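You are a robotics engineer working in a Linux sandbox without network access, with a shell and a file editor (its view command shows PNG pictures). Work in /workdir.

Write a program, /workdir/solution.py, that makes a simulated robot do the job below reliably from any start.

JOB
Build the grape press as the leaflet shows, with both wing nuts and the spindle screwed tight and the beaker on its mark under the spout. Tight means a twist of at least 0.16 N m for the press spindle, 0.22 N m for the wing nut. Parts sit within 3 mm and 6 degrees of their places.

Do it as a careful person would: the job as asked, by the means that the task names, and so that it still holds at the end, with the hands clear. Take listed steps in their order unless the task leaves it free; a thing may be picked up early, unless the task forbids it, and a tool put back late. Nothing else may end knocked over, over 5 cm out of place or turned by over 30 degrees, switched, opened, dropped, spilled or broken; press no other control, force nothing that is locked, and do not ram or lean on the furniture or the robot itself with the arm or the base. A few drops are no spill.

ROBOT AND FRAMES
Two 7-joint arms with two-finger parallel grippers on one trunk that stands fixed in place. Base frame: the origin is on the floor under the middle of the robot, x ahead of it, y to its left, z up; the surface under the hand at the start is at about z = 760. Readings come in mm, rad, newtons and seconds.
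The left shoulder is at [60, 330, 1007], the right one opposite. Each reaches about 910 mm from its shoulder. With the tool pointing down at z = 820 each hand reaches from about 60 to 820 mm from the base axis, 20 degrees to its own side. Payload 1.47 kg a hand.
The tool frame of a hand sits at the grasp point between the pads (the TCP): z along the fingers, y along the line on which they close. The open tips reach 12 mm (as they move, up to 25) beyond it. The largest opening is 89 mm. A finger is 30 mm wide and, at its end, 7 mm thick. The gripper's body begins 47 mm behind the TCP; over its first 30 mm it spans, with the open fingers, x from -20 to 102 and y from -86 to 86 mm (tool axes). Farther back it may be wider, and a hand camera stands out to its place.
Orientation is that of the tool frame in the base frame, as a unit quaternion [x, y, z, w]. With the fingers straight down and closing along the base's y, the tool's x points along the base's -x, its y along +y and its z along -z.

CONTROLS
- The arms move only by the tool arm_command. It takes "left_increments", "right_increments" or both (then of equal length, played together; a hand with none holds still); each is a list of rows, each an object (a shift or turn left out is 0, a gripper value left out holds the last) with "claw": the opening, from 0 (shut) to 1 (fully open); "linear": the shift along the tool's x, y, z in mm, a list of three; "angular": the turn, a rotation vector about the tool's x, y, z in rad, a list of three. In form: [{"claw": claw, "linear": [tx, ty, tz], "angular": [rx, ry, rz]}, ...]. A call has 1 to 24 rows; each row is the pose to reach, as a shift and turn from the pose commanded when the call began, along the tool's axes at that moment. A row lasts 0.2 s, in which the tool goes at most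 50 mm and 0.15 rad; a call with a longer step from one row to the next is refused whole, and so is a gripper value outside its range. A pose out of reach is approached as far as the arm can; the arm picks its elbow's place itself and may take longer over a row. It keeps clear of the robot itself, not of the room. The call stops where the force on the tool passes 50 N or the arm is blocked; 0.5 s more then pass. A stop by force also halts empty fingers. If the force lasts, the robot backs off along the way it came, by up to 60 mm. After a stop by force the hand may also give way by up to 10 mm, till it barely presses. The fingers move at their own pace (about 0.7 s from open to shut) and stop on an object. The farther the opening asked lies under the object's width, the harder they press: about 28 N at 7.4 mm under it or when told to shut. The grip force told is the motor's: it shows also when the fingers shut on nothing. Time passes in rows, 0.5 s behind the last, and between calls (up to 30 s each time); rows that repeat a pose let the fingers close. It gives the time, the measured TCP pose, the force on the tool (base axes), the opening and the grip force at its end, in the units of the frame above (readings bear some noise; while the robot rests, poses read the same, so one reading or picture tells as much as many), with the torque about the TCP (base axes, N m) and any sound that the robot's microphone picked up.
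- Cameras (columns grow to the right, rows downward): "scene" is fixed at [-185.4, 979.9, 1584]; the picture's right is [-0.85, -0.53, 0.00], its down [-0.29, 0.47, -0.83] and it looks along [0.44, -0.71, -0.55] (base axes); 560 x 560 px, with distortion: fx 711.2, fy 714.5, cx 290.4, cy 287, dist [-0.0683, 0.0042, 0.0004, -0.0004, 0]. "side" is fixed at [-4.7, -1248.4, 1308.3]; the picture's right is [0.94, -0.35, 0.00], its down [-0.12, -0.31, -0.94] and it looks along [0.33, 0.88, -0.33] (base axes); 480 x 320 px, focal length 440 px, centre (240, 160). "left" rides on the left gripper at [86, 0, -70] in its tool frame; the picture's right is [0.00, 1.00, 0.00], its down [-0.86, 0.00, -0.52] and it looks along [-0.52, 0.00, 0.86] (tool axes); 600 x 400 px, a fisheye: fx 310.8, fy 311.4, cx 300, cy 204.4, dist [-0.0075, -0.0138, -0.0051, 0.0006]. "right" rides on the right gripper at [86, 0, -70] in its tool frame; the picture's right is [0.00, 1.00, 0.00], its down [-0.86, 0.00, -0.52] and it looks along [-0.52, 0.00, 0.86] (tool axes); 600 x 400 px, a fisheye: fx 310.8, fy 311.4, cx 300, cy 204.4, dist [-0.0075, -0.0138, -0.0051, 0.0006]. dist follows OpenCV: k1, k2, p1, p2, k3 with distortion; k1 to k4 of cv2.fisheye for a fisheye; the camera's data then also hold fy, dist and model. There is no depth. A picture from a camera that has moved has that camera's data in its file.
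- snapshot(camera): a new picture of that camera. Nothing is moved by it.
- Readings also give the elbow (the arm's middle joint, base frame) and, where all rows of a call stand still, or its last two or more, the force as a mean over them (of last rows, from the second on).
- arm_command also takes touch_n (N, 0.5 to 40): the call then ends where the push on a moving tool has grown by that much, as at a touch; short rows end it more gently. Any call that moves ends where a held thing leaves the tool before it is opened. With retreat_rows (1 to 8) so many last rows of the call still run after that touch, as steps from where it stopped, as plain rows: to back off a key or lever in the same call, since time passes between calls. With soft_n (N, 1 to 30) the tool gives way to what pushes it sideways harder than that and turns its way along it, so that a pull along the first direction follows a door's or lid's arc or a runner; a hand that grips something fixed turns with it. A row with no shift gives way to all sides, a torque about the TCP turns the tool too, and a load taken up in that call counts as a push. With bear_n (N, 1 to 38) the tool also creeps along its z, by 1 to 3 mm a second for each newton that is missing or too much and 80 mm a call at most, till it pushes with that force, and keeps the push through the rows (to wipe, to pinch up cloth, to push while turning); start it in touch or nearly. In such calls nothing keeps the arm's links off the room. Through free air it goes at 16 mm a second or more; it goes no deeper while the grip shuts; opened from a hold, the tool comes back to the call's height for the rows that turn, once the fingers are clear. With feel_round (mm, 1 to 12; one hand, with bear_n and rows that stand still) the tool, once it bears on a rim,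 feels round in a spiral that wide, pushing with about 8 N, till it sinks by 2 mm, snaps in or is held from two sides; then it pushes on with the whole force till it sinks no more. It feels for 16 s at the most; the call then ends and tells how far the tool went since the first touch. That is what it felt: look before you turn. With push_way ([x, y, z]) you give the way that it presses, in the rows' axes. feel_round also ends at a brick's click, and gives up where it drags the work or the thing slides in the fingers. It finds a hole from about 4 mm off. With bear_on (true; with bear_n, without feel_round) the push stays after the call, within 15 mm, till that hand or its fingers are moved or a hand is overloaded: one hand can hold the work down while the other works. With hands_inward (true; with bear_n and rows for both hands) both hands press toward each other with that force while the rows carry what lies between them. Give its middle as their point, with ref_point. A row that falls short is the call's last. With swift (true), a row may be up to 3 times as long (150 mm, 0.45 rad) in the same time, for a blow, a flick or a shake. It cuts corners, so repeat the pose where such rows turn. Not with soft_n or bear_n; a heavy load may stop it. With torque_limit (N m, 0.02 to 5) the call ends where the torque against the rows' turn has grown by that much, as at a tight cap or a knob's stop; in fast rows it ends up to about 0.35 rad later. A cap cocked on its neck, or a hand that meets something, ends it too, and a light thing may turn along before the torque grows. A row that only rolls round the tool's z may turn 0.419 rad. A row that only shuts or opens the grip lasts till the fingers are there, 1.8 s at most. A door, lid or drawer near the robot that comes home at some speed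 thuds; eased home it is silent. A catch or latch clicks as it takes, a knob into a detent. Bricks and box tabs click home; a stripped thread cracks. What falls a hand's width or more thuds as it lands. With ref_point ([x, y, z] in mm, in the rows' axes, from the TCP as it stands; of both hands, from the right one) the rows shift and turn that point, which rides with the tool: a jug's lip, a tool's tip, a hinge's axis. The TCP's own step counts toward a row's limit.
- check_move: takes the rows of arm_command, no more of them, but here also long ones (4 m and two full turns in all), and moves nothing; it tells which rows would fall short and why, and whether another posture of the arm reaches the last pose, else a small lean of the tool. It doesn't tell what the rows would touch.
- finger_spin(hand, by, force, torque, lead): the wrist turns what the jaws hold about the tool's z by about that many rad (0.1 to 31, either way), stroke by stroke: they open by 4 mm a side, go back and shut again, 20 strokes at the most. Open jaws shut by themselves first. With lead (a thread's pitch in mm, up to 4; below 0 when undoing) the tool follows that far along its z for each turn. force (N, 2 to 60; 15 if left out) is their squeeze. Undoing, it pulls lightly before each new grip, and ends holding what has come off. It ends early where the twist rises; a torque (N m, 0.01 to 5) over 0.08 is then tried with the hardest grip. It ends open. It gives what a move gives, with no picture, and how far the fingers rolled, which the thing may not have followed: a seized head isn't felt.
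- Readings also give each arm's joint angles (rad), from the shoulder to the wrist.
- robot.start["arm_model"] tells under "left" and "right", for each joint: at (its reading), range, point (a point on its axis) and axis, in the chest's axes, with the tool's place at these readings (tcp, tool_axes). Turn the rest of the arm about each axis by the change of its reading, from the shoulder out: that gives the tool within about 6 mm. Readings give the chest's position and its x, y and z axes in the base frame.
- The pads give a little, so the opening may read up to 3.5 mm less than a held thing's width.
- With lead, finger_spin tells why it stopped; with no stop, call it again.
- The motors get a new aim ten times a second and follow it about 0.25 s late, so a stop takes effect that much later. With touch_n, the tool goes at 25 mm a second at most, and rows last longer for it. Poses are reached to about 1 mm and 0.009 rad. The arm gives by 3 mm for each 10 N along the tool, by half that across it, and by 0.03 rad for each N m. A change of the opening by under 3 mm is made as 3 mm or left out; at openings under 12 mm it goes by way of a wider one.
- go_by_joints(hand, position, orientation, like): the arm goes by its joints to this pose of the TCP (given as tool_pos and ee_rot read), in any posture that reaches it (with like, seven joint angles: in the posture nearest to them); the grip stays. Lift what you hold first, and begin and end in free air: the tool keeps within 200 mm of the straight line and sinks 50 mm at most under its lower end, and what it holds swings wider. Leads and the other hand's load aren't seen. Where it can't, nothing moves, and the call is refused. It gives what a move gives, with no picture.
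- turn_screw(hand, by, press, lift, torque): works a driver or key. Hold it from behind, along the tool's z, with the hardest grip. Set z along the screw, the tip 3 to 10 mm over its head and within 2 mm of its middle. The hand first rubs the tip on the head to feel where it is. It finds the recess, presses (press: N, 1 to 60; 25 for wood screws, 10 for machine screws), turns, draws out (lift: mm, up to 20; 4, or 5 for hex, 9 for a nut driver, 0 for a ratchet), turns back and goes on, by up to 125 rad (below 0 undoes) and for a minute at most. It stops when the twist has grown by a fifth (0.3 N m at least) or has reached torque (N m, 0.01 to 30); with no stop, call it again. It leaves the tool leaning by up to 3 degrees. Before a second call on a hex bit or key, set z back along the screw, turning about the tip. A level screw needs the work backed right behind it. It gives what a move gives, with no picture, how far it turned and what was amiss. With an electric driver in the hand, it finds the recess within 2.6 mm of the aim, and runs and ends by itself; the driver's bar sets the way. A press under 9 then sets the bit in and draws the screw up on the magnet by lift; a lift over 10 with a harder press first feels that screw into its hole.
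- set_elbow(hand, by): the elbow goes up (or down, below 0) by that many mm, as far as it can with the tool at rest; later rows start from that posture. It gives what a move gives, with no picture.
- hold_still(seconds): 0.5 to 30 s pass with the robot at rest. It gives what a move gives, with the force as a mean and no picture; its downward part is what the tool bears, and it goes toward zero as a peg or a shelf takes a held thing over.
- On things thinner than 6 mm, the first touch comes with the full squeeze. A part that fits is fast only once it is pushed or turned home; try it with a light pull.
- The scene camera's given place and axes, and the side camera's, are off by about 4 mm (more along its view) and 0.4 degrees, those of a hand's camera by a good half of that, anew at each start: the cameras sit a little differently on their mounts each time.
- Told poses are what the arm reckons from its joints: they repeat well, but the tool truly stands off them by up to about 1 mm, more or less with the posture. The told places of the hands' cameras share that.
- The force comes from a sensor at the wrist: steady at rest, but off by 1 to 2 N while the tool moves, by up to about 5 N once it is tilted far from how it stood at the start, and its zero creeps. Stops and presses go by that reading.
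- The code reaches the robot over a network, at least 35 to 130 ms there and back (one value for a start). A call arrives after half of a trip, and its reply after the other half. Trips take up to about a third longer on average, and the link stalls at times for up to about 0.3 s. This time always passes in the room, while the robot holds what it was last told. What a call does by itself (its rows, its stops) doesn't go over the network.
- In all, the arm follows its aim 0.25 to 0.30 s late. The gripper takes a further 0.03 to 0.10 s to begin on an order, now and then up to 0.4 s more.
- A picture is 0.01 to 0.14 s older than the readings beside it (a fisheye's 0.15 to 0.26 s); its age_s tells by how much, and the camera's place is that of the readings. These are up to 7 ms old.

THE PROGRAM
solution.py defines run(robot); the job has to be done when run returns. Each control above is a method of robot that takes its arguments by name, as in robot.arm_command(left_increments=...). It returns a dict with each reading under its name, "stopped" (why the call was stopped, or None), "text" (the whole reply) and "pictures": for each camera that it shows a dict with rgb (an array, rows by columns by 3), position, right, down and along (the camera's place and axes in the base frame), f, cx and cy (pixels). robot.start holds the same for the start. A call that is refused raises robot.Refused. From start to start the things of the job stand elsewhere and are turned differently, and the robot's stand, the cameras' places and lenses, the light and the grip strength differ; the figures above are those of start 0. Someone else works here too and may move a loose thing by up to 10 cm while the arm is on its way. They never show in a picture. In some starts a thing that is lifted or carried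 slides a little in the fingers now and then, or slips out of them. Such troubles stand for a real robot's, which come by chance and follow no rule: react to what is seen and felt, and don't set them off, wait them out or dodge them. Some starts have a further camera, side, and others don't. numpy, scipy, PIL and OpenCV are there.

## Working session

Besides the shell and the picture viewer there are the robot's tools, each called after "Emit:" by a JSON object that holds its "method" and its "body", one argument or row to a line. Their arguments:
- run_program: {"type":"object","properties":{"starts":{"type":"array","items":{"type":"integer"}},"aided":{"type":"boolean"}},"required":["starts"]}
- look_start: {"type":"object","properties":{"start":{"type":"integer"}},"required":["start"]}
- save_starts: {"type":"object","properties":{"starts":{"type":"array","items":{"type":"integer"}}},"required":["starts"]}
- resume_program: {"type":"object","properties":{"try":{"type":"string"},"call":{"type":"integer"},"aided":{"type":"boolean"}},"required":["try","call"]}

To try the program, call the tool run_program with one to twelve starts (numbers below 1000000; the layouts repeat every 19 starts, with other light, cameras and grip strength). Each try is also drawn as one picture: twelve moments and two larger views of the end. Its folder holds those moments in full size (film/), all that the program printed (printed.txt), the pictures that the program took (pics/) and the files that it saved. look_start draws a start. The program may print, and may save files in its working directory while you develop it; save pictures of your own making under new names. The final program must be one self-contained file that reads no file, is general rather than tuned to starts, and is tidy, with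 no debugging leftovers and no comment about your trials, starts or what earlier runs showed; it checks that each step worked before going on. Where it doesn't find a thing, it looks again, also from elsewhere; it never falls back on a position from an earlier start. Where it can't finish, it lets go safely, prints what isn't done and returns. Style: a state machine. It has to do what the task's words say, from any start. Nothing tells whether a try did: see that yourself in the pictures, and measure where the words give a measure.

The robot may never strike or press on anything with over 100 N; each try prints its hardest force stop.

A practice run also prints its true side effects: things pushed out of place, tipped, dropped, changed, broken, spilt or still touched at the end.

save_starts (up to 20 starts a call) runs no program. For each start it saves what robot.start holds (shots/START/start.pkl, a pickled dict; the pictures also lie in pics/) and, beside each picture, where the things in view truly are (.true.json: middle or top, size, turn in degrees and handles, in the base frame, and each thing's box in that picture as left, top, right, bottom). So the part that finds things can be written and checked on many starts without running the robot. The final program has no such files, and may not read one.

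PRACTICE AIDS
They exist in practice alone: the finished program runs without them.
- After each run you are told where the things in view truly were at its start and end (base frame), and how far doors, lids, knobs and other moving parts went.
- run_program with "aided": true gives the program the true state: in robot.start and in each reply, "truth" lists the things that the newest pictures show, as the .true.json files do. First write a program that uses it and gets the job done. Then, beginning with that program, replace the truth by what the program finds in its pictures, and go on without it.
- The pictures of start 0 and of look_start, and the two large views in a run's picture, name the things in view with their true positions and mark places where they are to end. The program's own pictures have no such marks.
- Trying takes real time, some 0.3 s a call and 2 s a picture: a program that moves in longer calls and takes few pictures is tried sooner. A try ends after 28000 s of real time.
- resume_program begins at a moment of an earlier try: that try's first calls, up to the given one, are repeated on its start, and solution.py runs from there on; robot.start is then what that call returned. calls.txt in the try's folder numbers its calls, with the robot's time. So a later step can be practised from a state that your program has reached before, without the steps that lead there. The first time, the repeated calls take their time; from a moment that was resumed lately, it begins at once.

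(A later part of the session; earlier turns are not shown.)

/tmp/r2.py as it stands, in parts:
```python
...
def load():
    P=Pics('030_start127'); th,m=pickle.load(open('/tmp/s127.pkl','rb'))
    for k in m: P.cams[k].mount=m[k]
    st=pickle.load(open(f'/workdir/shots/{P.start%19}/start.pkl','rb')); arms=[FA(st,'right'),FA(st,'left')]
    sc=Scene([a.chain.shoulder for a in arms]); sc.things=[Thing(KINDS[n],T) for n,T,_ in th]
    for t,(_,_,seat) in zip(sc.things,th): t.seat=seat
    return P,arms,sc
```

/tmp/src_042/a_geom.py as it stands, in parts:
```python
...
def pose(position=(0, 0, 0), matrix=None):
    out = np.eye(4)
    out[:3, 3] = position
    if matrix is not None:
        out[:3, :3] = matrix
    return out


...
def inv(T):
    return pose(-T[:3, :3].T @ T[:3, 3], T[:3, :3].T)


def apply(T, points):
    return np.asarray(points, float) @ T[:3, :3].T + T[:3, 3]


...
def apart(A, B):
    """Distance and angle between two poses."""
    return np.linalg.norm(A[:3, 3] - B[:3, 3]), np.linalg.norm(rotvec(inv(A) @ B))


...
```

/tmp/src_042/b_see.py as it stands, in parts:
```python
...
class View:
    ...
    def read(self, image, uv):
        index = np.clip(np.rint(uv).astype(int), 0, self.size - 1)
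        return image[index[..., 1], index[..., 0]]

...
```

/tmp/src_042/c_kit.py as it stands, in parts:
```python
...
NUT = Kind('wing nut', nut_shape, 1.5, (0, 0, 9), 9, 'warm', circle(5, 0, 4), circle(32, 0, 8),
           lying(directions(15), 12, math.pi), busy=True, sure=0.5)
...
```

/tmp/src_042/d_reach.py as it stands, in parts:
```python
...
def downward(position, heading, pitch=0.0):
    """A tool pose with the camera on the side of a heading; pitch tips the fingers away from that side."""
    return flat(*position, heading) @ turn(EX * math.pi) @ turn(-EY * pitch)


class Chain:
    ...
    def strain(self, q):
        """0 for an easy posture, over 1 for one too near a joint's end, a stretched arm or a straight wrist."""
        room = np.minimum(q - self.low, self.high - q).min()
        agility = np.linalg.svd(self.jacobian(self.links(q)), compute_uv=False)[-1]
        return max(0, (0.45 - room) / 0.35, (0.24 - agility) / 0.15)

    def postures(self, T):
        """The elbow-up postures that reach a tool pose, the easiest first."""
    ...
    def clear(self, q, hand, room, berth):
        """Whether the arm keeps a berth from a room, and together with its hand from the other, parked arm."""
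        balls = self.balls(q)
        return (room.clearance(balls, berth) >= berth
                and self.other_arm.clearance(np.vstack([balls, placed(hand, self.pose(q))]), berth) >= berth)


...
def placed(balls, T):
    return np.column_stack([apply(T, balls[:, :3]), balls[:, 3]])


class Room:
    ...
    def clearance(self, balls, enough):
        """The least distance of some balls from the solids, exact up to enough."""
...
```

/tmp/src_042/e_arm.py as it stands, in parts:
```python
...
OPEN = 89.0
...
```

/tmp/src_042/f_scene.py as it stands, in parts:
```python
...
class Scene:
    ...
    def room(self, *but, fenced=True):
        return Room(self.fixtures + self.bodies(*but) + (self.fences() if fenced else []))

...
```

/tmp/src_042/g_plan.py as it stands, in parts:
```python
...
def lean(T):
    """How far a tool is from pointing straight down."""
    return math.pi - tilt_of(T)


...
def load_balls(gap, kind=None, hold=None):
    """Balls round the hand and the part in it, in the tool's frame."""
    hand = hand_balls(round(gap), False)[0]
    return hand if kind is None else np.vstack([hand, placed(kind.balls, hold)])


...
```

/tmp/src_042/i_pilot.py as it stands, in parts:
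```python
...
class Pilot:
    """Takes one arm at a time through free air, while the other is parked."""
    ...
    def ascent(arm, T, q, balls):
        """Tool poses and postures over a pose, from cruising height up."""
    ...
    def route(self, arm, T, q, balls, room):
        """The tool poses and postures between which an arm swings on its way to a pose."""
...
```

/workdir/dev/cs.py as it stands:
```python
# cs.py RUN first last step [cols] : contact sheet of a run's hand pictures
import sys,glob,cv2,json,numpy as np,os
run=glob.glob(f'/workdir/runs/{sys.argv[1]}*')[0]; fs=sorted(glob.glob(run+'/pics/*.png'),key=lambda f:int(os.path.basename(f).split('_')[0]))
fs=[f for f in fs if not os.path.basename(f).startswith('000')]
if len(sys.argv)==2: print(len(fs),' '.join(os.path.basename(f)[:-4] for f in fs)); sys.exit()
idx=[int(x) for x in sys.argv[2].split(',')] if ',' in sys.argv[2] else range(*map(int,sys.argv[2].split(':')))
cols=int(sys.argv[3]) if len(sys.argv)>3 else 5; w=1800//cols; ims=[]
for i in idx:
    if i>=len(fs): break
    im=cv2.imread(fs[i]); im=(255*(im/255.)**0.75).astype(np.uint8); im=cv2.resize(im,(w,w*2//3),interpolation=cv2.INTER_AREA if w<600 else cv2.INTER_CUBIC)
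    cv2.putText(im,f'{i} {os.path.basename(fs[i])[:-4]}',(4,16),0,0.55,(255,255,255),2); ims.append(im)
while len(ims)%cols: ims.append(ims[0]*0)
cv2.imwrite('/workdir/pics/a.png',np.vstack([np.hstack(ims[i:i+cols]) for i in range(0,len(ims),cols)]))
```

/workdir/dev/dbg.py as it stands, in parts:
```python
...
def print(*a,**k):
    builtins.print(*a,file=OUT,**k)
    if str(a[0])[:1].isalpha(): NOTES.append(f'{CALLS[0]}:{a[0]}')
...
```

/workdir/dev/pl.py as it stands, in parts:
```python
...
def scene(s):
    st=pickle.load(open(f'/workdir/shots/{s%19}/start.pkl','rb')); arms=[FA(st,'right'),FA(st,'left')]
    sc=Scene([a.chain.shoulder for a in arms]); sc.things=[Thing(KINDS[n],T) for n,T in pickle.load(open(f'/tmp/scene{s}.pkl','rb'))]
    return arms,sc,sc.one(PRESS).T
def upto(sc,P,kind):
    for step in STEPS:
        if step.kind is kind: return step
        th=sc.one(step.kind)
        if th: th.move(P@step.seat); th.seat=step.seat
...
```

```bash
cd /workdir; cat src/g_plan.py src/f_scene.py
```

```text
# ---------------------------------------------------------------- grips

FREE = 20.0
SLACK = 10.0
ACROSS_X = turn(EZ * math.pi / 2)


def lean(T):
    """How far a tool is from pointing straight down."""
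    return math.pi - tilt_of(T)


class Grip:
    """A way to hold a part: the tool's pose in the part's frame, and how far the fingers may stop short of it."""

    def __init__(self, pinch, T, cost, spare):
        self.T, self.cost, self.spare = T, cost, spare
        self.width, self.least, self.risk = pinch.width, pinch.least, pinch.risk


class Pinch:
    """Two opposite faces of a part, across the y of a frame; xs and zs bound where they may be held.

    skew: how far each face lies aside of the other, along x. risk: how readily the part turns out of the pinch.
    least: the smallest opening at which the shut fingers still hold the part. slant: how far the tool may lean.
    """

    TURNS = [turn(EY * k * math.pi / 12) @ turn(EZ * flip) for k in range(24) for flip in (0, math.pi)]

    def __init__(self, T, width, xs, zs, cost=0.0, skew=0.0, step=2.5, risk=0.0, least=None, slant=1.2):
        self.T, self.width, self.cost, self.step, self.risk, self.slant = T, width, cost, step, risk, slant
        self.least = least or max(0.45 * width, width - 6)
        self.patches = np.array([grid(np.linspace(*xs, 5) + side * skew, [0], np.linspace(*zs, 5)) for side in (-1, 1)])

    @functools.cache
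    def grips(self, k):
        """The grips with the tool in the k-th turn about the closing axis, the firmest first."""
        x, _, z = np.moveaxis(self.patches @ self.TURNS[k][:3, :3], 2, 0)
        out = []
        for aside, depth in grid(span(15, 1.2 * self.step), np.arange(z.min() + 2, z.max() + 8, self.step)):
            inside = np.minimum(15 - np.abs(x - x.mean() - aside), np.minimum(depth - z, 34 - depth + z))
            cover = np.clip(inside / 4, 0, 1).mean(1).min()
            if cover > 0.25:
                tcp = pose((x.mean() + aside, 0, depth - finger_tip(self.width)))
                cost = self.risk + 1.5 * (1 - cover) ** 2 + 0.012 * abs(aside) + 0.003 * (depth - z.min())
                out.append(Grip(self, self.T @ self.TURNS[k] @ tcp, cost, np.clip(depth - z.min() - 7, 3, 6)))
        return sorted(out, key=lambda grip: grip.cost)


def rough_pinches(thing, heading):
    """Level pinches across a part as it lies, from all round, whatever faces they meet."""
    for spin in spins(18, math.pi):
        T = inv(thing.T) @ flat(*thing.centre, heading) @ spin
        corners = apply(inv(T), thing.kind.corners)
        ends = corners[[corners[:, 1].argmin(), corners[:, 1].argmax()]]
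        width, askew = ends[1, 1] - ends[0, 1], np.linalg.norm((ends[1] - ends[0])[::2])
        if width < OPEN - SLACK:
            yield Pinch(T @ pose(ends.mean(0)), width, (-3, 3), (-3, 3), askew / width, step=1.5, least=2.5)


def spins(count, period=2 * math.pi):
    return [turn(EZ * period * k / count) for k in range(count)]


def flips(height):
    return [np.eye(4), pose((0, 0, height), rot(EX * math.pi))]


PINCHES = {
    STAVE: [Pinch(flip @ across, width, (-half, half), zs, cost + extra) for flip in flips(76)
            for across, width, half, cost in ((ACROSS_X, 9, 12, 0), (np.eye(4), 28, 3, 0.2))
            for zs, extra in (((54, 73), 0), ((34, 54), 0.5))]
    + [Pinch(pose((0, 0, 38), rot(EX * math.pi / 2)), 76, (-2.5, 2.5), (-12, 12), 1, step=1.5)],
    HOOP: [Pinch(spin, 7, (69, 88), (1, 15)) for spin in spins(2)]
    + [Pinch(spin @ pose((0, 64.5, 0)), 5.3, (-10, 10), (1, 15), 1) for spin in spins(8)],
    RING: [Pinch(spin, 7, (69, 88), (1, 13)) for spin in spins(2)]
    + [Pinch(spin @ pose((0, 59.5, 0)), 15, (-10, 10), (5, 19), 1) for spin in spins(8)],
    PLUNGER: [Pinch(spin, 24, (0, 0), zs, cost) for spin in spins(6, math.pi)
              for zs, cost in (((57, 75), 0), ((35, 55), 0.5))],
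    YOKE: [Pinch(ACROSS_X, 30, (x - 10, x + 10), (2, 17), abs(x) / 80) for x in (0, -40, 40)]
    + [Pinch(pose((x, y, 9), rot(EX * math.pi / 2)), 18, (-4, 4), (-10, 10), 0.5 + abs(y) / 100, slant=1.7)
       for x in (-10, 10) for y in (0, -58, 58, -68, 68)],
    NUT: [Pinch(turn(EZ * roll) @ ACROSS_X, 39.7, (-0.5, 0.5), (15, 21), 0, 13 * roll, 1, 4 * abs(roll))
          for roll in (0, -0.13, 0.13, -0.26, 0.26)]
    + [Pinch(np.eye(4), 17, (-2, 2), (4, 12), 0.1)]
    + [Pinch(pose((0, 0, 11.1), rot(EX * math.pi / 2)), 22.2, xs, (-1.5, 1.5), cost, skew, 1.2)
       for xs, skew, cost in (((-1, 1), 10.5, 0.2), ((7, 12), 0, 0.8), ((-12, -7), 0, 0.8))],
    SPINDLE: [Pinch(spin, width, (0, 0), zs, cost) for spin in spins(12, math.pi)
              for width, zs, cost in ((51.5, (-2, 11), 0), (21.4, (-17, -6), 0.6), (9.5, (-45, -25), 1))]
    + [Pinch(spin @ pose((0, 0, 4.1), rot(EX * math.pi / 2)), 15.8, (-8, 8), (13, 23), 0.7) for spin in spins(12)],
    BEAKER: [Pinch(spin, 48, (0, 0), (14, 34)) for spin in spins(6, math.pi)],
}
SYMMETRIES = {
    STAVE: [spin @ flip for spin in spins(2) for flip in flips(76)],
    HOOP: [spin @ flip for spin in spins(2) for flip in flips(16)],
    RING: spins(2), YOKE: spins(2), PLUNGER: spins(12), NUT: spins(12), SPINDLE: spins(12), BEAKER: spins(12),
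}


# ---------------------------------------------------------------- planning a carry

class Place:
    """Where a part is to be put down: the poses that will do, how deep it sinks in, and its way in from aside."""

    def __init__(self, poses, entry=0.0, aside=np.zeros(3), final=False):
        self.poses, self.entry, self.aside, self.final = poses, entry, aside, final


class Carry:
    """A planned carry. The ways are rows of tool poses from the work out into free air."""

    def __init__(self, cost, arm, thing, grip, place, goal, ways, postures):
        self.cost, self.arm, self.thing, self.grip, self.place, self.goal = cost, arm, thing, grip, place, goal
        self.approach, self.lift, self.lower, self.leave = ways
        self.q_pick, self.q_place = postures


def load_balls(gap, kind=None, hold=None):
    """Balls round the hand and the part in it, in the tool's frame."""
    hand = hand_balls(round(gap), False)[0]
    return hand if kind is None else np.vstack([hand, placed(kind.balls, hold)])


def way_out(T, direction, room, balls, least=30.0):
    """Tool poses along a direction, up to the first one in free air."""
    way = [T]
    for far in np.arange(15, 240, 15):
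        way.append(shifted(T, far * direction))
        if far >= least and room.clearance(placed(balls, way[-1]), FREE) >= FREE:
            return way
    return None


class Planner:
    """Finds an arm and a grip that take a part from where it lies to a place."""

    def __init__(self, arms, scene, thing, margin, failed=(), but=(), pinches=()):
        self.arms, self.thing, self.margin, self.failed = arms, thing, margin, failed
        self.pinches = list(pinches) or PINCHES[thing.kind]
        self.room = scene.room(thing, *but, fenced=margin > 0)
        self.own = Room(thing.kind.shape.solids)
        self.measured, self.reached, self.blocked = {}, {}, set()

    @staticmethod
    def bearing(T):
        return tuple(np.rint(T[:3, :2].ravel() * 40))

    def postures(self, arm, T):
        key = (arm, *np.rint(T[:3, 3] / 40), self.bearing(T))
        if key not in self.reached:
            self.reached[key] = arm.chain.postures(T)
        return self.reached[key]

    def clearance(self, room, tool, gap):
        """The hand's clearance. A pose too near one that was found cramped needs no measuring."""
        earlier = self.measured.setdefault((room, gap, self.bearing(tool)), [])
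        for position, clearance in earlier:
            far = math.dist(position, tool[:3, 3])
            if far < 0.3 or clearance + far < self.margin:
                return clearance
        earlier.append((tuple(tool[:3, 3]), room.hand_clearance(tool, gap, self.margin)))
        return earlier[-1][1]

    def elbow_room(self, grip, goal):
        """The hand's clearance at both ends together, or None if it doesn't fit in, open or shut."""
        least = [6.0, 6.0]
        for gap, (end, T) in itertools.product((grip.width + SLACK, grip.width), enumerate((self.thing.T, goal))):
            least[end] = min(least[end], self.clearance(self.room, T @ grip.T, gap))
            if least[end] < self.margin:
                if T is self.thing.T:
                    self.blocked.add(grip)
                return None
        return sum(least) if self.clearance(self.own, grip.T, grip.width + SLACK) >= self.margin else None

    def doubt(self, grip):
        """What speaks against a grip that is like those that have failed (each an arm and its tool's pose)."""
        gaps = [apart(self.thing.T @ grip.T, tool) for _, tool in self.failed]
        return sum(0.6 * max(0, 1 - far / 12 - angle / 0.5) for far, angle in gaps)

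    def ways(self, grip, T, aside):
        """For the part at a pose: the ways out of the open hand and of the loaded hand, or None."""
        kind, tool, gap = self.thing.kind, T @ grip.T, grip.width + SLACK
        empty = way_out(tool, -tool[:3, 2], Room(self.room.solids + kind.shape.bodies(T)), load_balls(gap), 45)
        loaded = way_out(shifted(tool, aside), EZ, self.room, load_balls(grip.width, kind, inv(grip.T)))
        if empty and loaded and all(self.clearance(self.room, step, width) >= self.margin - 0.7
                                    for width, way in ((grip.width, loaded), (gap, empty)) for step in way[:7]):
            return empty, loaded
        return None

    def posture(self, arm, first, second):
        """The strain and the posture with which an arm goes in along one way and out along another."""
        for q in self.postures(arm, first[0]):
            q = arm.chain.solve(first[-1], q, stiff=40)
            path = q is not None and arm.chain.follow([first[-1], first[0], second[-1]], q)
            if path and all(arm.chain.clear(q, load_balls(OPEN), self.room, 14) for q in path):
                return max(map(arm.chain.strain, path)), q
        return None

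    def options(self, place):
        """The tool's turns at both ends that are worth trying, the most upright first."""
        out = []
        for pinch in self.pinches:
            for k, turned in enumerate(Pinch.TURNS):
                tool = pinch.T @ turned
                if (low := lean(self.thing.T @ tool)) < pinch.slant:
                    out += [(pinch.cost + 0.7 * low ** 2 + 0.6 * high ** 2, pinch, k, goal)
                            for goal in place.poses if (high := lean(goal @ tool)) < 1.75]
        return sorted(out, key=lambda option: option[0])

    def carries(self, grip, place, goal, cost):
        """The carries with one grip, one for each arm that can do it."""
        arms = [arm for arm in self.arms if all(self.postures(arm, T @ grip.T) for T in (self.thing.T, goal))]
        near = apart(self.thing.T, goal)[0] < 25
        here = arms and self.ways(grip, self.thing.T, place.aside * near)
        there = here and self.ways(grip, goal, place.aside)
        for arm in arms if there else ():
            start = self.posture(arm, *here)
            end = start and self.posture(arm, *there[::-1])
            if end:
                bias = 0.1 * self.arms.index(arm) + 0.15 * sum(arm is failed for failed, _ in self.failed)
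                yield Carry(cost + 0.4 * max(start[0], end[0]) ** 2 + bias, arm, self.thing,
                            grip, place, goal, (*here, *there[::-1]), (start[1], end[1]))

    def carry(self, place):
        """The best carry to a place, or None."""
        found, bound = [], np.inf
        for base, pinch, k, goal in self.options(place):
            if base > bound or len(found) > 12:
                break
            fitting = []
            for grip in pinch.grips(k):
                if base + grip.cost > bound or len(fitting) > 8:
                    break
                if grip not in self.blocked and (room := self.elbow_room(grip, goal)) is not None:
                    fitting.append((base + grip.cost + 0.05 * (12 - room) + self.doubt(grip), grip))
            for cost, grip in sorted(fitting, key=lambda pair: pair[0])[:3]:
                if cost < bound and (carries := list(self.carries(grip, place, goal, cost))):
                    found += carries
                    bound = min(carry.cost for carry in found) - 0.08
                    break
        return min(found, key=lambda carry: carry.cost, default=None)

    def shove(self, table_edge):
        """An arm, its posture, a stroke of its shut fingers that brings the part out into the open, and their push.

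        They push it from behind or else, bearing on its flat top, drag it along. None if they can do neither.
        """
        thing = self.thing
        corners = apply(thing.T, thing.kind.corners)
        low, top = corners[:, 2].min(), corners[:, 2].max()
        walls = Room([table_edge, *(solid for solid in self.room.solids if solid.corners[:, 2].max() > low + 4)])

        def openness(*shifts):
            return np.mean([walls.clearance(placed(thing.kind.balls, shifted(thing.T, by)), 20) for by in shifts])
        ways = [(openness(8 * way, 18 * way, 30 * way) - openness(np.zeros(3)), way) for way in circle(1, 0, 12)]
        ways = [way for gain, way in sorted(ways, key=lambda pair: -pair[0]) if gain > 4]
        points = placed(thing.kind.balls, thing.T)[:, :3] - thing.centre
        starts = [(way, (points @ way)[np.abs(points @ np.cross(EZ, way)) < 18].min() - 15, z, 36, None)
                  for way in ways for z in np.arange(low + 2, top - 3, 2)]
        if top - low < 32 and Room(thing.bodies).ground(thing.centre[None, :2])[0] > top - 2:
            starts += [(way, 0, top, 22, 8) for way in ways]
        for (way, back, z, length, bear), side, arm in itertools.product(starts, (1, -1), self.arms):
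            heading = math.atan2(side * way[0], -side * way[1])
            start = downward((*(thing.centre + back * way)[:2], z + finger_tip(0)), heading)
            stroke = [shifted(start, share * length * way + up * EZ)
                      for share, up in ((0, 90), (0, 0), (0.5, 0), (1, 0), (1 if bear else 0.8, 90))]
            if all(self.room.hand_clearance(T, 0, 1) >= 1 for T in stroke):
                if posture := self.posture(arm, stroke[1::-1], stroke[3:]):
                    return arm, posture[1], stroke, bear
        return None


# ---------------------------------------------------------------- changing the grip

ON_SIDE = turn(EX * math.pi / 2)
RESTS = {
    STAVE: [(turn(EY * math.pi / 2), SYMMETRIES[STAVE]), (ON_SIDE, SYMMETRIES[STAVE])],
    NUT: [(np.eye(4), spins(12)), (ON_SIDE, spins(2))],
    SPINDLE: [(turn(EX * 1.22), spins(6))],
    BEAKER: [(np.eye(4), spins(12)), (ON_SIDE, spins(12))],
    YOKE: [(np.eye(4), spins(2)), (turn(EY * 0.82), spins(2))],  # Let go on an edge, it tips onto its broad face.
    **{kind: [(np.eye(4), SYMMETRIES[kind])] for kind in (HOOP, RING, PLUNGER)},
}


def holders(kind, rack):
    """The places on the rack that hold a part ready for a firm grip."""
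    if kind is STAVE:
        return [Place([rack @ pose((x, y, BOARD)) @ same for same in SYMMETRIES[kind]], 15)
                for y in span(104, 52) for x in RAILS[::-1]]
    if kind is NUT:
        return [Place([rack @ flat(x, y, 792.3, yaw) @ ON_SIDE @ same for same in spins(2)])
                for y in (-70, 20) for x in RAILS[::-1] for yaw in (0, math.pi)]
    return [Place([rack @ pose(BLOCK + 18 * EZ) @ same for same in spins(12)], 38)] if kind is SPINDLE else []


def perches(scene, thing, rests, places=()):
    """Free places to put a part down for a new grip: of those given, and on the boards in each way of resting."""
    kind, places, spots = thing.kind, list(places), []
    standing = Room([body for body in scene.bodies(thing) if body.corners[:, 2].max() > BOARD + 1])
    for tray in (MAT, RACK):
        points = apply(scene.one(tray).T, grid(span(100, 20), span(80, 20), [BOARD]))
        spots.append(max(points, key=lambda point: standing.clearance(np.array([[*point, 0]]), 120)))
    spots += list(apply(scene.one(PRESS).T, [MARK + (0, y, 0) for y in (70, -70)]))
    for (rest, symmetries), point in itertools.product(rests, spots):
        on_ground = shifted(rest, -np.array([*apply(rest, kind.middle)[:2], apply(rest, kind.corners)[:, 2].min()]))
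        for spin in spins(6) if tilt_of(rest) > 0.1 or len(symmetries) < 4 else spins(1):
            places.append(Place([pose(point) @ spin @ on_ground @ same for same in symmetries]))
    others = Room(body for body in scene.bodies(thing, scene.one(RACK)) if body.corners[:, 2].max() > BOARD + 3)
    return [place for place in places if others.clearance(placed(kind.balls, place.poses[0]), 6) >= 6
            and min(far + 50 * angle for far, angle in (apart(T, thing.T) for T in place.poses)) > 20]


def detour(arms, scene, thing, place, margin, failed):
    """A carry to a perch from which a part can be taken to its place, else to a holder; else to any perch, or None."""
    planner, others = Planner(arms, scene, thing, margin, failed), []
    free = perches(scene, thing, [], holders(thing.kind, scene.one(RACK).T))
    for carry in filter(None, map(planner.carry, perches(scene, thing, RESTS[thing.kind], free))):
        onward = Planner(arms, scene, Thing(thing.kind, carry.goal), margin, but=[thing])
        if onward.carry(place):
            return carry
        others.append((carry, onward))
    others.sort(key=lambda pair: pair[0].cost)
    promising = (carry for carry, onward in others if any(map(onward.carry, free)))
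    return next(promising, others[0][0]) if others else None


def best_carry(arms, scene, things, place, margin, failed):
    """A carry for the first part that has one: straight to its place if the grip is firm, else by way of a perch."""
    for thing in things:
        carry = Planner(arms, scene, thing, margin, failed).carry(place)
        if not carry or carry.grip.cost > 0.3:
            other = detour(arms, scene, thing, place, margin, failed)
            carry = other if other and (not carry or other.grip.cost < carry.grip.cost - 0.15) else carry
        if carry:
            return carry
    return None


def rough_carry(arms, scene, thing, margin, failed):
    """A carry of a part that lies too cramped for its proper grips, just as it lies, out into the open."""
    planner = Planner(arms, scene, thing, margin, failed, pinches=rough_pinches(thing, yaw_of(scene.one(RACK).T)))
    carries = (planner.carry(perch) for perch in perches(scene, thing, [(pose(matrix=thing.T[:3, :3]), spins(1))]))
    return next(filter(None, carries), None)


# ---------------------------------------------------------------- what stands where

# The poses on the rack of a stave that has tipped over in its rail.
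TIPPED = np.array([pose((x, y + 38, BOARD + 14), rot(EX * math.pi / 2)) for x in RAILS for y in span(119, 7)])


class Thing:
    """A thing whose pose is known. A part that is in its place has a seat: that pose on the press."""

    def __init__(self, kind, T):
        self.kind, self.seat = kind, None
        self.move(T)

    def move(self, T):
        self.T, self.bodies, self.centre = T, self.kind.shape.bodies(T), apply(T, self.kind.middle)


class Scene:
    def __init__(self, shoulders):
        self.things = []
        self.fixtures = [block(-500, 1500, -1500, 1500, TABLE - 100, TABLE)]
        self.fixtures += [drum(75, TABLE, 1080).at(pose((*shoulder[:2], 0))) for shoulder in shoulders]

    def loose(self, kind):
        return [thing for thing in self.things if thing.kind is kind and thing.seat is None]

    def one(self, kind):
        return next(iter(self.loose(kind)), None)

    def note(self, kind, T):
        self.things.append(Thing(kind, T))
        return self.things[-1]

    def is_new(self, kind, T):
        return all(math.dist(apply(T, kind.middle), other.centre) > 12 for other in self.things if other.kind is kind)

    def bodies(self, *but):
        return [body for thing in self.things if thing not in but for body in thing.bodies]

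    def fences(self):
        """What lies beyond the trays isn't known, so the hands keep high there."""
        if not self.one(LEAFLET):
            return [block(150, 1500, -1500, 1500, TABLE, 1030)]
        if not self.one(RACK):
            return [block(-300, 900, 150, 1200, TABLE, 960).at(self.one(PRESS).T)]
        return [fence.at(self.one(RACK).T) for fence in (block(-100, 900, 215, 900, TABLE, 930),
                                                         block(90, 900, 180, 900, TABLE, 960),
                                                         block(185, 900, 85, 900, TABLE, 810))]

    def table_edge(self):
        """A wall along the table's front edge, a little before the trays."""
        return block(-400, -175, -1500, 1500, TABLE, 900).at(self.one(MAT).T)

    def room(self, *but, fenced=True):
        return Room(self.fixtures + self.bodies(*but) + (self.fences() if fenced else []))

    def unexplained(self, view):
        """A picture without the edges of the things that are known."""
        points, pieces = [], []
        for thing in self.things:
            rows = thing.kind.shape.seen_from(apply(inv(thing.T), view.pose[:3, 3]))
            rows = rows[view.shows(apply(thing.T, rows[:, :3]), self.bodies(thing))]
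            points.append(apply(thing.T, rows[:, :3]))
            pieces.append(rows[:, 3:6] @ thing.T[:3, :3].T * thing.kind.shape.step)
        return view.besides(np.vstack(points), np.vstack(pieces))

    def settled(self, kind, fit):
        """A part's fit, set level on the ground if the pictures allow that; None if it floats or sinks in."""
        room, fit = self.room(fenced=False), by_lugs(kind, fit) if kind.lugs else fit
        ceiling = apply(fit.T, kind.corners)[:, 2].max() + 10
        if tilt_of(fit.T) < 0.15:
            T = flat(*apply(fit.T, kind.middle)[:2], 0, yaw_of(fit.T))
            ground = room.ground(apply(T, kind.corners * 0.8)[:, :2], ceiling)
            T[2, 3] = np.percentile(ground, 80) - kind.corners[:, 2].min()
            if abs(T[2, 3] - fit.T[2, 3]) < 12:
                level = Fit(kind.shape, T, fit.views, LEVEL, blockers=fit.blockers).run(5, 4, 3, 2)
                if level.match > fit.match - 0.13:
                    return level
        middle = np.array([[*apply(fit.T, kind.middle), 0]])
        if abs(room.clearance(placed(kind.balls, fit.T), 9) - 0.5) > 6 or room.clearance(middle, 2) < 2:
            return None
        corners = apply(fit.T, kind.corners)
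        gaps = corners[:, 2] - room.ground(corners[:, :2], ceiling)
        gap = gaps[gaps > -2.5].min(initial=9)
        if gap < 2.5:
            give = (3, 3, 0.15, 0.1, 0.1, 0.1)
            return Fit(kind.shape, shifted(fit.T, -gap * EZ), fit.views, give, blockers=fit.blockers).run(2, 2)
        return fit

    def places(self, centre, half, step, heights):
        """Points at some heights over whatever a part may lie on, in the square round a place."""
        xy, room = centre[:2] + grid(span(half, step), span(half, step)), self.room(fenced=False)
        xy = xy[self.one(LEAFLET).bodies[0].distance(np.column_stack([xy, np.full(len(xy), BOARD)])) > 1]
        floors = np.unique(np.vstack([np.column_stack([xy, room.ground(xy, ceiling)])
                                      for ceiling in (800, 900, np.inf)]), axis=0)
        return np.vstack([floors + EZ * height for height in heights])

    def search(self, kind, views, centre, half, wanted=1, count=5):
        """Looks in the square round a place for things of a kind that lie as usual. Notes and gives them."""
        if kind.level:
            places = np.array([*centre[:2], TABLE + kind.height]) + grid(span(half, 12), span(half, 12), [0])
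        else:
            places = self.places(centre, half, 5, [kind.height])
        found = []
        for fit in self.telling(kind, guess(kind, views, places, count, self.bodies())):
            if len(found) < wanted and (fit := fit if kind.level else self.settled(kind, fit)):
                found.append(self.note(kind, fit.T))
        return found

    def search_closely(self, kind, views, centre, half):
        """The fit of a part that is not yet known and may lie any way round in the square about a place; or None."""
        bare, blockers = [self.unexplained(view) for view in views], self.bodies()
        thinnest = np.abs(kind.corners - kind.middle).max(0).min()
        heights = np.arange(min(thinnest, 20), min(kind.radius + 10, 70), 5 * kind.coarse)
        fits = guess(kind, bare, self.places(centre, half, 5, [kind.height]), 5, blockers)
        fits += comb(kind, bare, self.places(centre, half, 2.8 * kind.coarse, heights), blockers)
        for T in self.one(RACK).T @ TIPPED if kind is STAVE else ():
            if math.dist(apply(T, kind.middle), centre) < half:
                fit = Fit(kind.shape, T, bare, IN_RAIL, blockers=blockers).run(4, 3, 2)
                fits += [Fit(kind.shape, fit.T, views, IN_RAIL, blockers=blockers).run(2)] if fit.weakest > 0.2 else []
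        return next(self.telling(kind, fits), None)

    def telling(self, kind, fits):
        """Those of some fits that show a new thing, the clearest first."""
        for fit in sorted(fits, key=lambda fit: -fit.evidence):
            if kind.shown_by(fit) and self.is_new(kind, fit.T):
                yield fit

    def review(self, views):
        """Follows the trays and the loose parts that some pictures show. Forgets and gives those that are gone."""
        parts = [thing for thing in self.things if thing.seat is None and not thing.kind.level]
        for tray in (self.one(RACK), self.one(MAT)):
            fit = self.refit(tray, views, LEVEL, 5, 4, 3, 2)
            if fit.length > 1500 and fit.match < 0.55:
                fit = best([fit, *spot(tray.kind, views, tray.centre, tray.kind.usual @ tray.T[:3, :3], fit.blockers)])
            change = fit.T @ inv(tray.T)
            if fit.length > 1500 and fit.match > 0.6 and np.dot(apart(fit.T, tray.T), (1, 100)) > 3:
                board = tray.bodies[0]
                riders = [part for part in parts if board.distance(np.array([*part.centre[:2], BOARD - 5])) < 0]
                for thing in (tray, *riders):
                    thing.move(change @ thing.T)
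        fits = [self.refit(part, views, (1.5, 1.5, 0.5, 0.01, 0.01, 0.05), 4, 3, 2) for part in parts]
        gone = [part for part, fit in zip(parts, fits) if fit.length > 5 * part.kind.radius and fit.match < 0.47]
        self.things = [thing for thing in self.things if thing not in gone]
        return gone

    def refit(self, thing, views, give, *reaches, **options):
        return Fit(thing.kind.shape, thing.T, views, give, blockers=self.bodies(thing), **options).run(*reaches)

    def recognise(self, kind, views, poses, give, *but):
        """The best fit of a part from some likely poses; the things in but don't hide it."""
        blockers = self.bodies(*but)
        return best(Fit(kind.shape, T, views, give, blockers=blockers).run(*reaches)
                    for T in poses for reaches in ((3, 2, 2), (6, 4, 3, 2, 2)))

    def assembly(self, *but):
        """The shape of the press with the parts that are in their places."""
        shape = Shape(PRESS.shape.step).join(PRESS.shape)
        for thing in self.things:
            if thing.seat is not None and thing not in but:
                shape.join(thing.kind.rough, thing.seat)
        return shape

    def move_press(self, T):
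        self.one(PRESS).move(T)
        for thing in self.things:
            if thing.seat is not None:
                thing.move(T @ thing.seat)

    def fit_press(self, views, T, give, *but, **options):
        """Fits the press as it stands; the things in but only hide it."""
        hiding = [thing for thing in self.things if thing.kind is not PRESS and (thing.seat is None or thing in but)]
        fit = Fit(self.assembly(*but), T, views, (give, give, 0.4, 1e-3, 1e-3, give / 100),
                  blockers=[body for thing in hiding for body in thing.bodies], **options)
        return fit.run(*range(2 * give + 2, 1, -1), 1.5)

    def search_press(self, views, *but):
        """The best fit of the press, with what is built on it, where it stood or up to 12 cm from there."""
        press, built = self.one(PRESS), copy.copy(PRESS)
        fits = [self.fit_press(views, press.T, 5, *but)]
        built.shape = built.rough = self.assembly(*but)
        for aside in grid(span(80, 80), span(80, 80), [0]) if fits[0].match < 0.6 else ():
            for fit in spot(built, views, press.centre + aside, PRESS.usual @ press.T[:3, :3]):
                fits.append(self.fit_press(views, fit.T, 5, *but))
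        return best(fits)

    def find_staves(self, views):
        """Notes a stave at each place in the rails that isn't seen to be empty."""
        rack = self.one(RACK).T
        poses = [rack @ pose((x, y, BOARD)) for x in RAILS for y in span(104, 52)]
        for stave in [self.note(STAVE, T) for T in poses if self.is_new(STAVE, T)]:
            fit = self.refit(stave, views, IN_RAIL, 6, 4, 3, 2)
            stave.move(fit.T)
            if fit.evidence < -25:
                self.things.remove(stave)
```

```bash
cd /workdir; cat dev/pl.py; cat > /tmp/s161.py <<'EOF'
exec(open('/workdir/dev/rp.py').read())
st=pickle.load(open('/workdir/runs/043_start161/state.pkl','rb'))
print(list(st.keys()))
arms,sc,pr=scene(161%19)
st0=pickle.load(open('/workdir/shots/9/start.pkl','rb'))
ch=arms[0].chain
q=np.array(st['right_joint angles']); T=pose(st['right_tool_pos'],Rotation.from_quat(st['right_ee_rot']).as_matrix())
print(ch.low,ch.high,apart(ch.pose(q),T),ch.strain(q))
balls=load_balls(32.5); room=sc.room()
print('lowest',placed(balls,T)[:,2].min())
ups=Pilot.ascent(arms[0],T,q,balls)
for h,u in ups:
    hand=placed(balls,ch.pose(u))
    print(h[:3,3],u.round(2),'strain %.2f'%ch.strain(u),'hand %.0f'%room.clearance(hand,99),'arm %.0f'%room.clearance(ch.balls(u),99),'other %.0f'%ch.other_arm.clearance(np.vstack([ch.balls(u),hand]),99))
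print('now: arm %.0f'%room.clearance(ch.balls(q),99),'hand %.0f'%room.clearance(placed(balls,T),99),'other %.0f'%ch.other_arm.clearance(np.vstack([ch.balls(q),placed(balls,T)]),99))
EOF
OPENBLAS_NUM_THREADS=1 python3 /tmp/s161.py
```

```text
exec(open('/workdir/dev/t.py').read())
class FA:
    def __init__(s,st,name):
        s.name=name; chest=pose(st['chest position'],np.array(st['chest axes']).T); s.chain=Chain(st['arm_model'][name],chest)
KINDS={k.name:k for k in (PRESS,LEAFLET,RACK,MAT,STAVE,YOKE,PLUNGER,SPINDLE,RING,HOOP,BEAKER,NUT)}
def scene(s):
    st=pickle.load(open(f'/workdir/shots/{s%19}/start.pkl','rb')); arms=[FA(st,'right'),FA(st,'left')]
    sc=Scene([a.chain.shoulder for a in arms]); sc.things=[Thing(KINDS[n],T) for n,T in pickle.load(open(f'/tmp/scene{s}.pkl','rb'))]
    return arms,sc,sc.one(PRESS).T
def upto(sc,P,kind):
    for step in STEPS:
        if step.kind is kind: return step
        th=sc.one(step.kind)
        if th: th.move(P@step.seat); th.seat=step.seat
def why(arms,sc,th,place,n=25):
    pl=Planner(arms,sc,th); seen={}
    for base,pinch,k,goal in pl.options(place):
        key=(PINCHES[th.kind].index(pinch),k); r=seen.setdefault(key,dict(low=round(np.degrees(lean(th.T@pinch.T@Pinch.TURNS[k]))),high=round(np.degrees(lean(goal@pinch.T@Pinch.TURNS[k]))),best=-99,pick=0,own=0,goal=0,ikp=set(),ikg=set(),ways=0,post=0))
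        for g in pinch.grips(k):
            gap=g.width+SLACK; c=pl.clearance(pl.room,th.T@g.T,gap); r['best']=round(max(r['best'],c),1)
            if c<1: continue
            r['pick']+=1
            if pl.clearance(pl.own,g.T,gap)<1: continue
            r['own']+=1
            if pl.clearance(pl.room,goal@g.T,gap)<1: continue
            r['goal']+=1
            r['ikp']|={a.name[0] for a in arms if pl.postures(a,th.T@g.T)}; r['ikg']|={a.name[0] for a in arms if pl.postures(a,goal@g.T)}
            if r['ways']<3:
                h=pl.ways(g,th.T,np.zeros(3)); t=pl.ways(g,goal,place.aside); r['w']=(bool(h),bool(t)); r['ways']+=bool(h and t)
                if h and t: r['p']=[(bool(pl.posture(a,*h)),bool(pl.posture(a,*t[::-1]))) for a in arms]
            break
    for k,r in list(seen.items())[:n]: print(k,r)
def checkpoint(run,call):
    D=pickle.load(open(f'/workdir/runs/{run}/log.pkl','rb')); d=D['ck'][call]; st=d['start']; arms=[FA(st,'right'),FA(st,'left')]
    sc=Scene([a.chain.shoulder for a in arms]); sc.things=[Thing(KINDS[n],T) for n,T,_ in d['things']]
    for t,(_,_,seat) in zip(sc.things,d['things']): t.seat=seat
    return arms,sc,(None if d['thing'] is None else sc.things[d['thing']]),STEPS[len(STEPS)-d['todo']]
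def tell(c): return c and '%s w%.0f c%.2f/%.2f %.0f>%.0f %s tip z %.1f'%(c.arm.name,c.grip.width,c.cost,c.grip.cost,np.degrees(lean(c.thing.T@c.grip.T)),np.degrees(lean(c.goal@c.grip.T)),'final' if c.place.final else 'PERCH',apply(c.thing.T@c.grip.T,EZ*finger_tip(c.grip.width))[2])
['stopped', 'text', 'time', 'left_tool_pos', 'left_ee_rot', 'left_force', 'left_moment', 'left_finger_gap', 'left_finger_force', 'left_joint angles', 'left_elbow', 'right_tool_pos', 'right_ee_rot', 'right_force', 'right_moment', 'right_finger_gap', 'right_finger_force', 'right_joint angles', 'right_elbow', "right joints allow a turn about the tool's z of", 'chest position', 'chest axes', 'arm_model']
[-3.05 -2.02 -3.05 -0.05 -3.05 -1.66 -3.05] [3.05 2.06 3.05 3.16 3.05 3.11 3.05] (0.39026814254707093, 0.0012789330704282014) 0
lowest 797.1483289958773
[271.5  142.   910.85] [ 1.47  0.21 -0.02  2.11 -1.04  1.04 -1.03] strain 0.00 hand 38 arm 57 other 3
[271.5  142.   960.85] [ 1.48  0.13 -0.02  2.08 -0.99  1.11 -1.14] strain 0.00 hand 58 arm 57 other -6
[ 271.5   142.   1010.85] [ 1.49  0.06 -0.02  2.02 -0.94  1.18 -1.24] strain 0.00 hand 69 arm 57 other -15
[ 271.5   142.   1060.85] [ 1.5   0.02 -0.02  1.94 -0.9   1.27 -1.34] strain 0.00 hand 69 arm 84 other -24
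[ 271.5   142.   1110.85] [ 1.51 -0.   -0.02  1.84 -0.88  1.35 -1.43] strain 0.00 hand 88 arm 99 other -33
[ 271.5   142.   1160.85] [ 1.52 -0.   -0.02  1.72 -0.86  1.44 -1.52] strain 0.00 hand 99 arm 99 other -30
now: arm 57 hand -4 other 15
```

```bash
cd /workdir; ls /tmp/scene*.pkl | wc -l; cat > /tmp/dead.py <<'EOF'
exec(open('/workdir/dev/rp.py').read())
import time
rng=np.random.default_rng(int(sys.argv[1])); N=int(sys.argv[2]); tot=dict(n=0,out=0,inn=0,outonly=0,look=0); t0=time.time()
for s in range(19):
    try: arms,sc,pr=scene(s)
    except FileNotFoundError: continue
    upto(sc,pr,NUT); P=Pilot(arms,sc); room=sc.room(); balls=load_balls(35); n=0; row=[]
    while n<N:
        arm=arms[rng.integers(2)]; ch=arm.chain
        at=apply(pr,(rng.uniform(-190,120),rng.uniform(-420,420),rng.uniform(820,900)))
        T=downward(at,rng.uniform(-3.2,3.2),rng.uniform(-1,1)*rng.choice([0.1,1.3]))
        if room.clearance(placed(balls,T),0)<0: continue
        qs=ch.postures(T)
        if not qs or not ch.clear(qs[0],load_balls(OPEN),room,14): continue
        q=qs[0]; n+=1; tot['n']+=1; home=ch.pose(ch.parking)
        def can(a,b):
            arm.aim,arm.q=a
            try: return P.route(arm,*b,balls,room)
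            except Trouble: return None
        inn=can((home,ch.parking),(T,q)); out=can((T,q),(home,ch.parking))
        tot['inn']+=not inn; tot['out']+=not out
        if not out: row.append((arm.name[0],apply(inv(pr),at).round().tolist(),round(lean(T),1),len(P.ascent(arm,T,q,balls))))
    print(s,len(row),row[:3],flush=True)
print(tot,time.time()-t0)
EOF
OPENBLAS_NUM_THREADS=1 timeout -s INT 500 python3 /tmp/dead.py 1 120
```

```text
19
0 1 [('l', [-87.0, -134.0, 829.0], 1.0, 6)]
1 1 [('l', [-107.0, -137.0, 891.0], 0.0, 1)]
2 3 [('l', [-47.0, -204.0, 879.0], 0.1, 1), ('r', [-32.0, 196.0, 847.0], 0.6, 0), ('r', [68.0, -409.0, 846.0], 1.1, 0)]
3 0 []
4 0 []
5 1 [('r', [-95.0, 135.0, 840.0], 0.8, 1)]
6 1 [('r', [-12.0, 282.0, 826.0], 0.1, 0)]
7 1 [('r', [-116.0, 382.0, 829.0], 0.1, 0)]
8 0 []
9 0 []
10 1 [('r', [13.0, 142.0, 835.0], 0.6, 2)]
11 1 [('l', [-55.0, -193.0, 848.0], 0.3, 1)]
12 0 []
13 2 [('r', [-40.0, 411.0, 824.0], 0.2, 0), ('l', [-77.0, 74.0, 828.0], 0.1, 2)]
14 2 [('l', [-10.0, -193.0, 852.0], 0.1, 1), ('l', [-130.0, -252.0, 825.0], 0.0, 0)]
15 0 []
16 1 [('l', [-43.0, -191.0, 826.0], 0.6, 1)]
17 0 []
18 0 []
{'n': 2280, 'out': 15, 'inn': 15, 'outonly': 0, 'look': 0} 120.16518664360046
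```

```bash
cd /workdir; python3 dev/cs.py 042_start161 0:12:1 4
```

```text
(no output)
```

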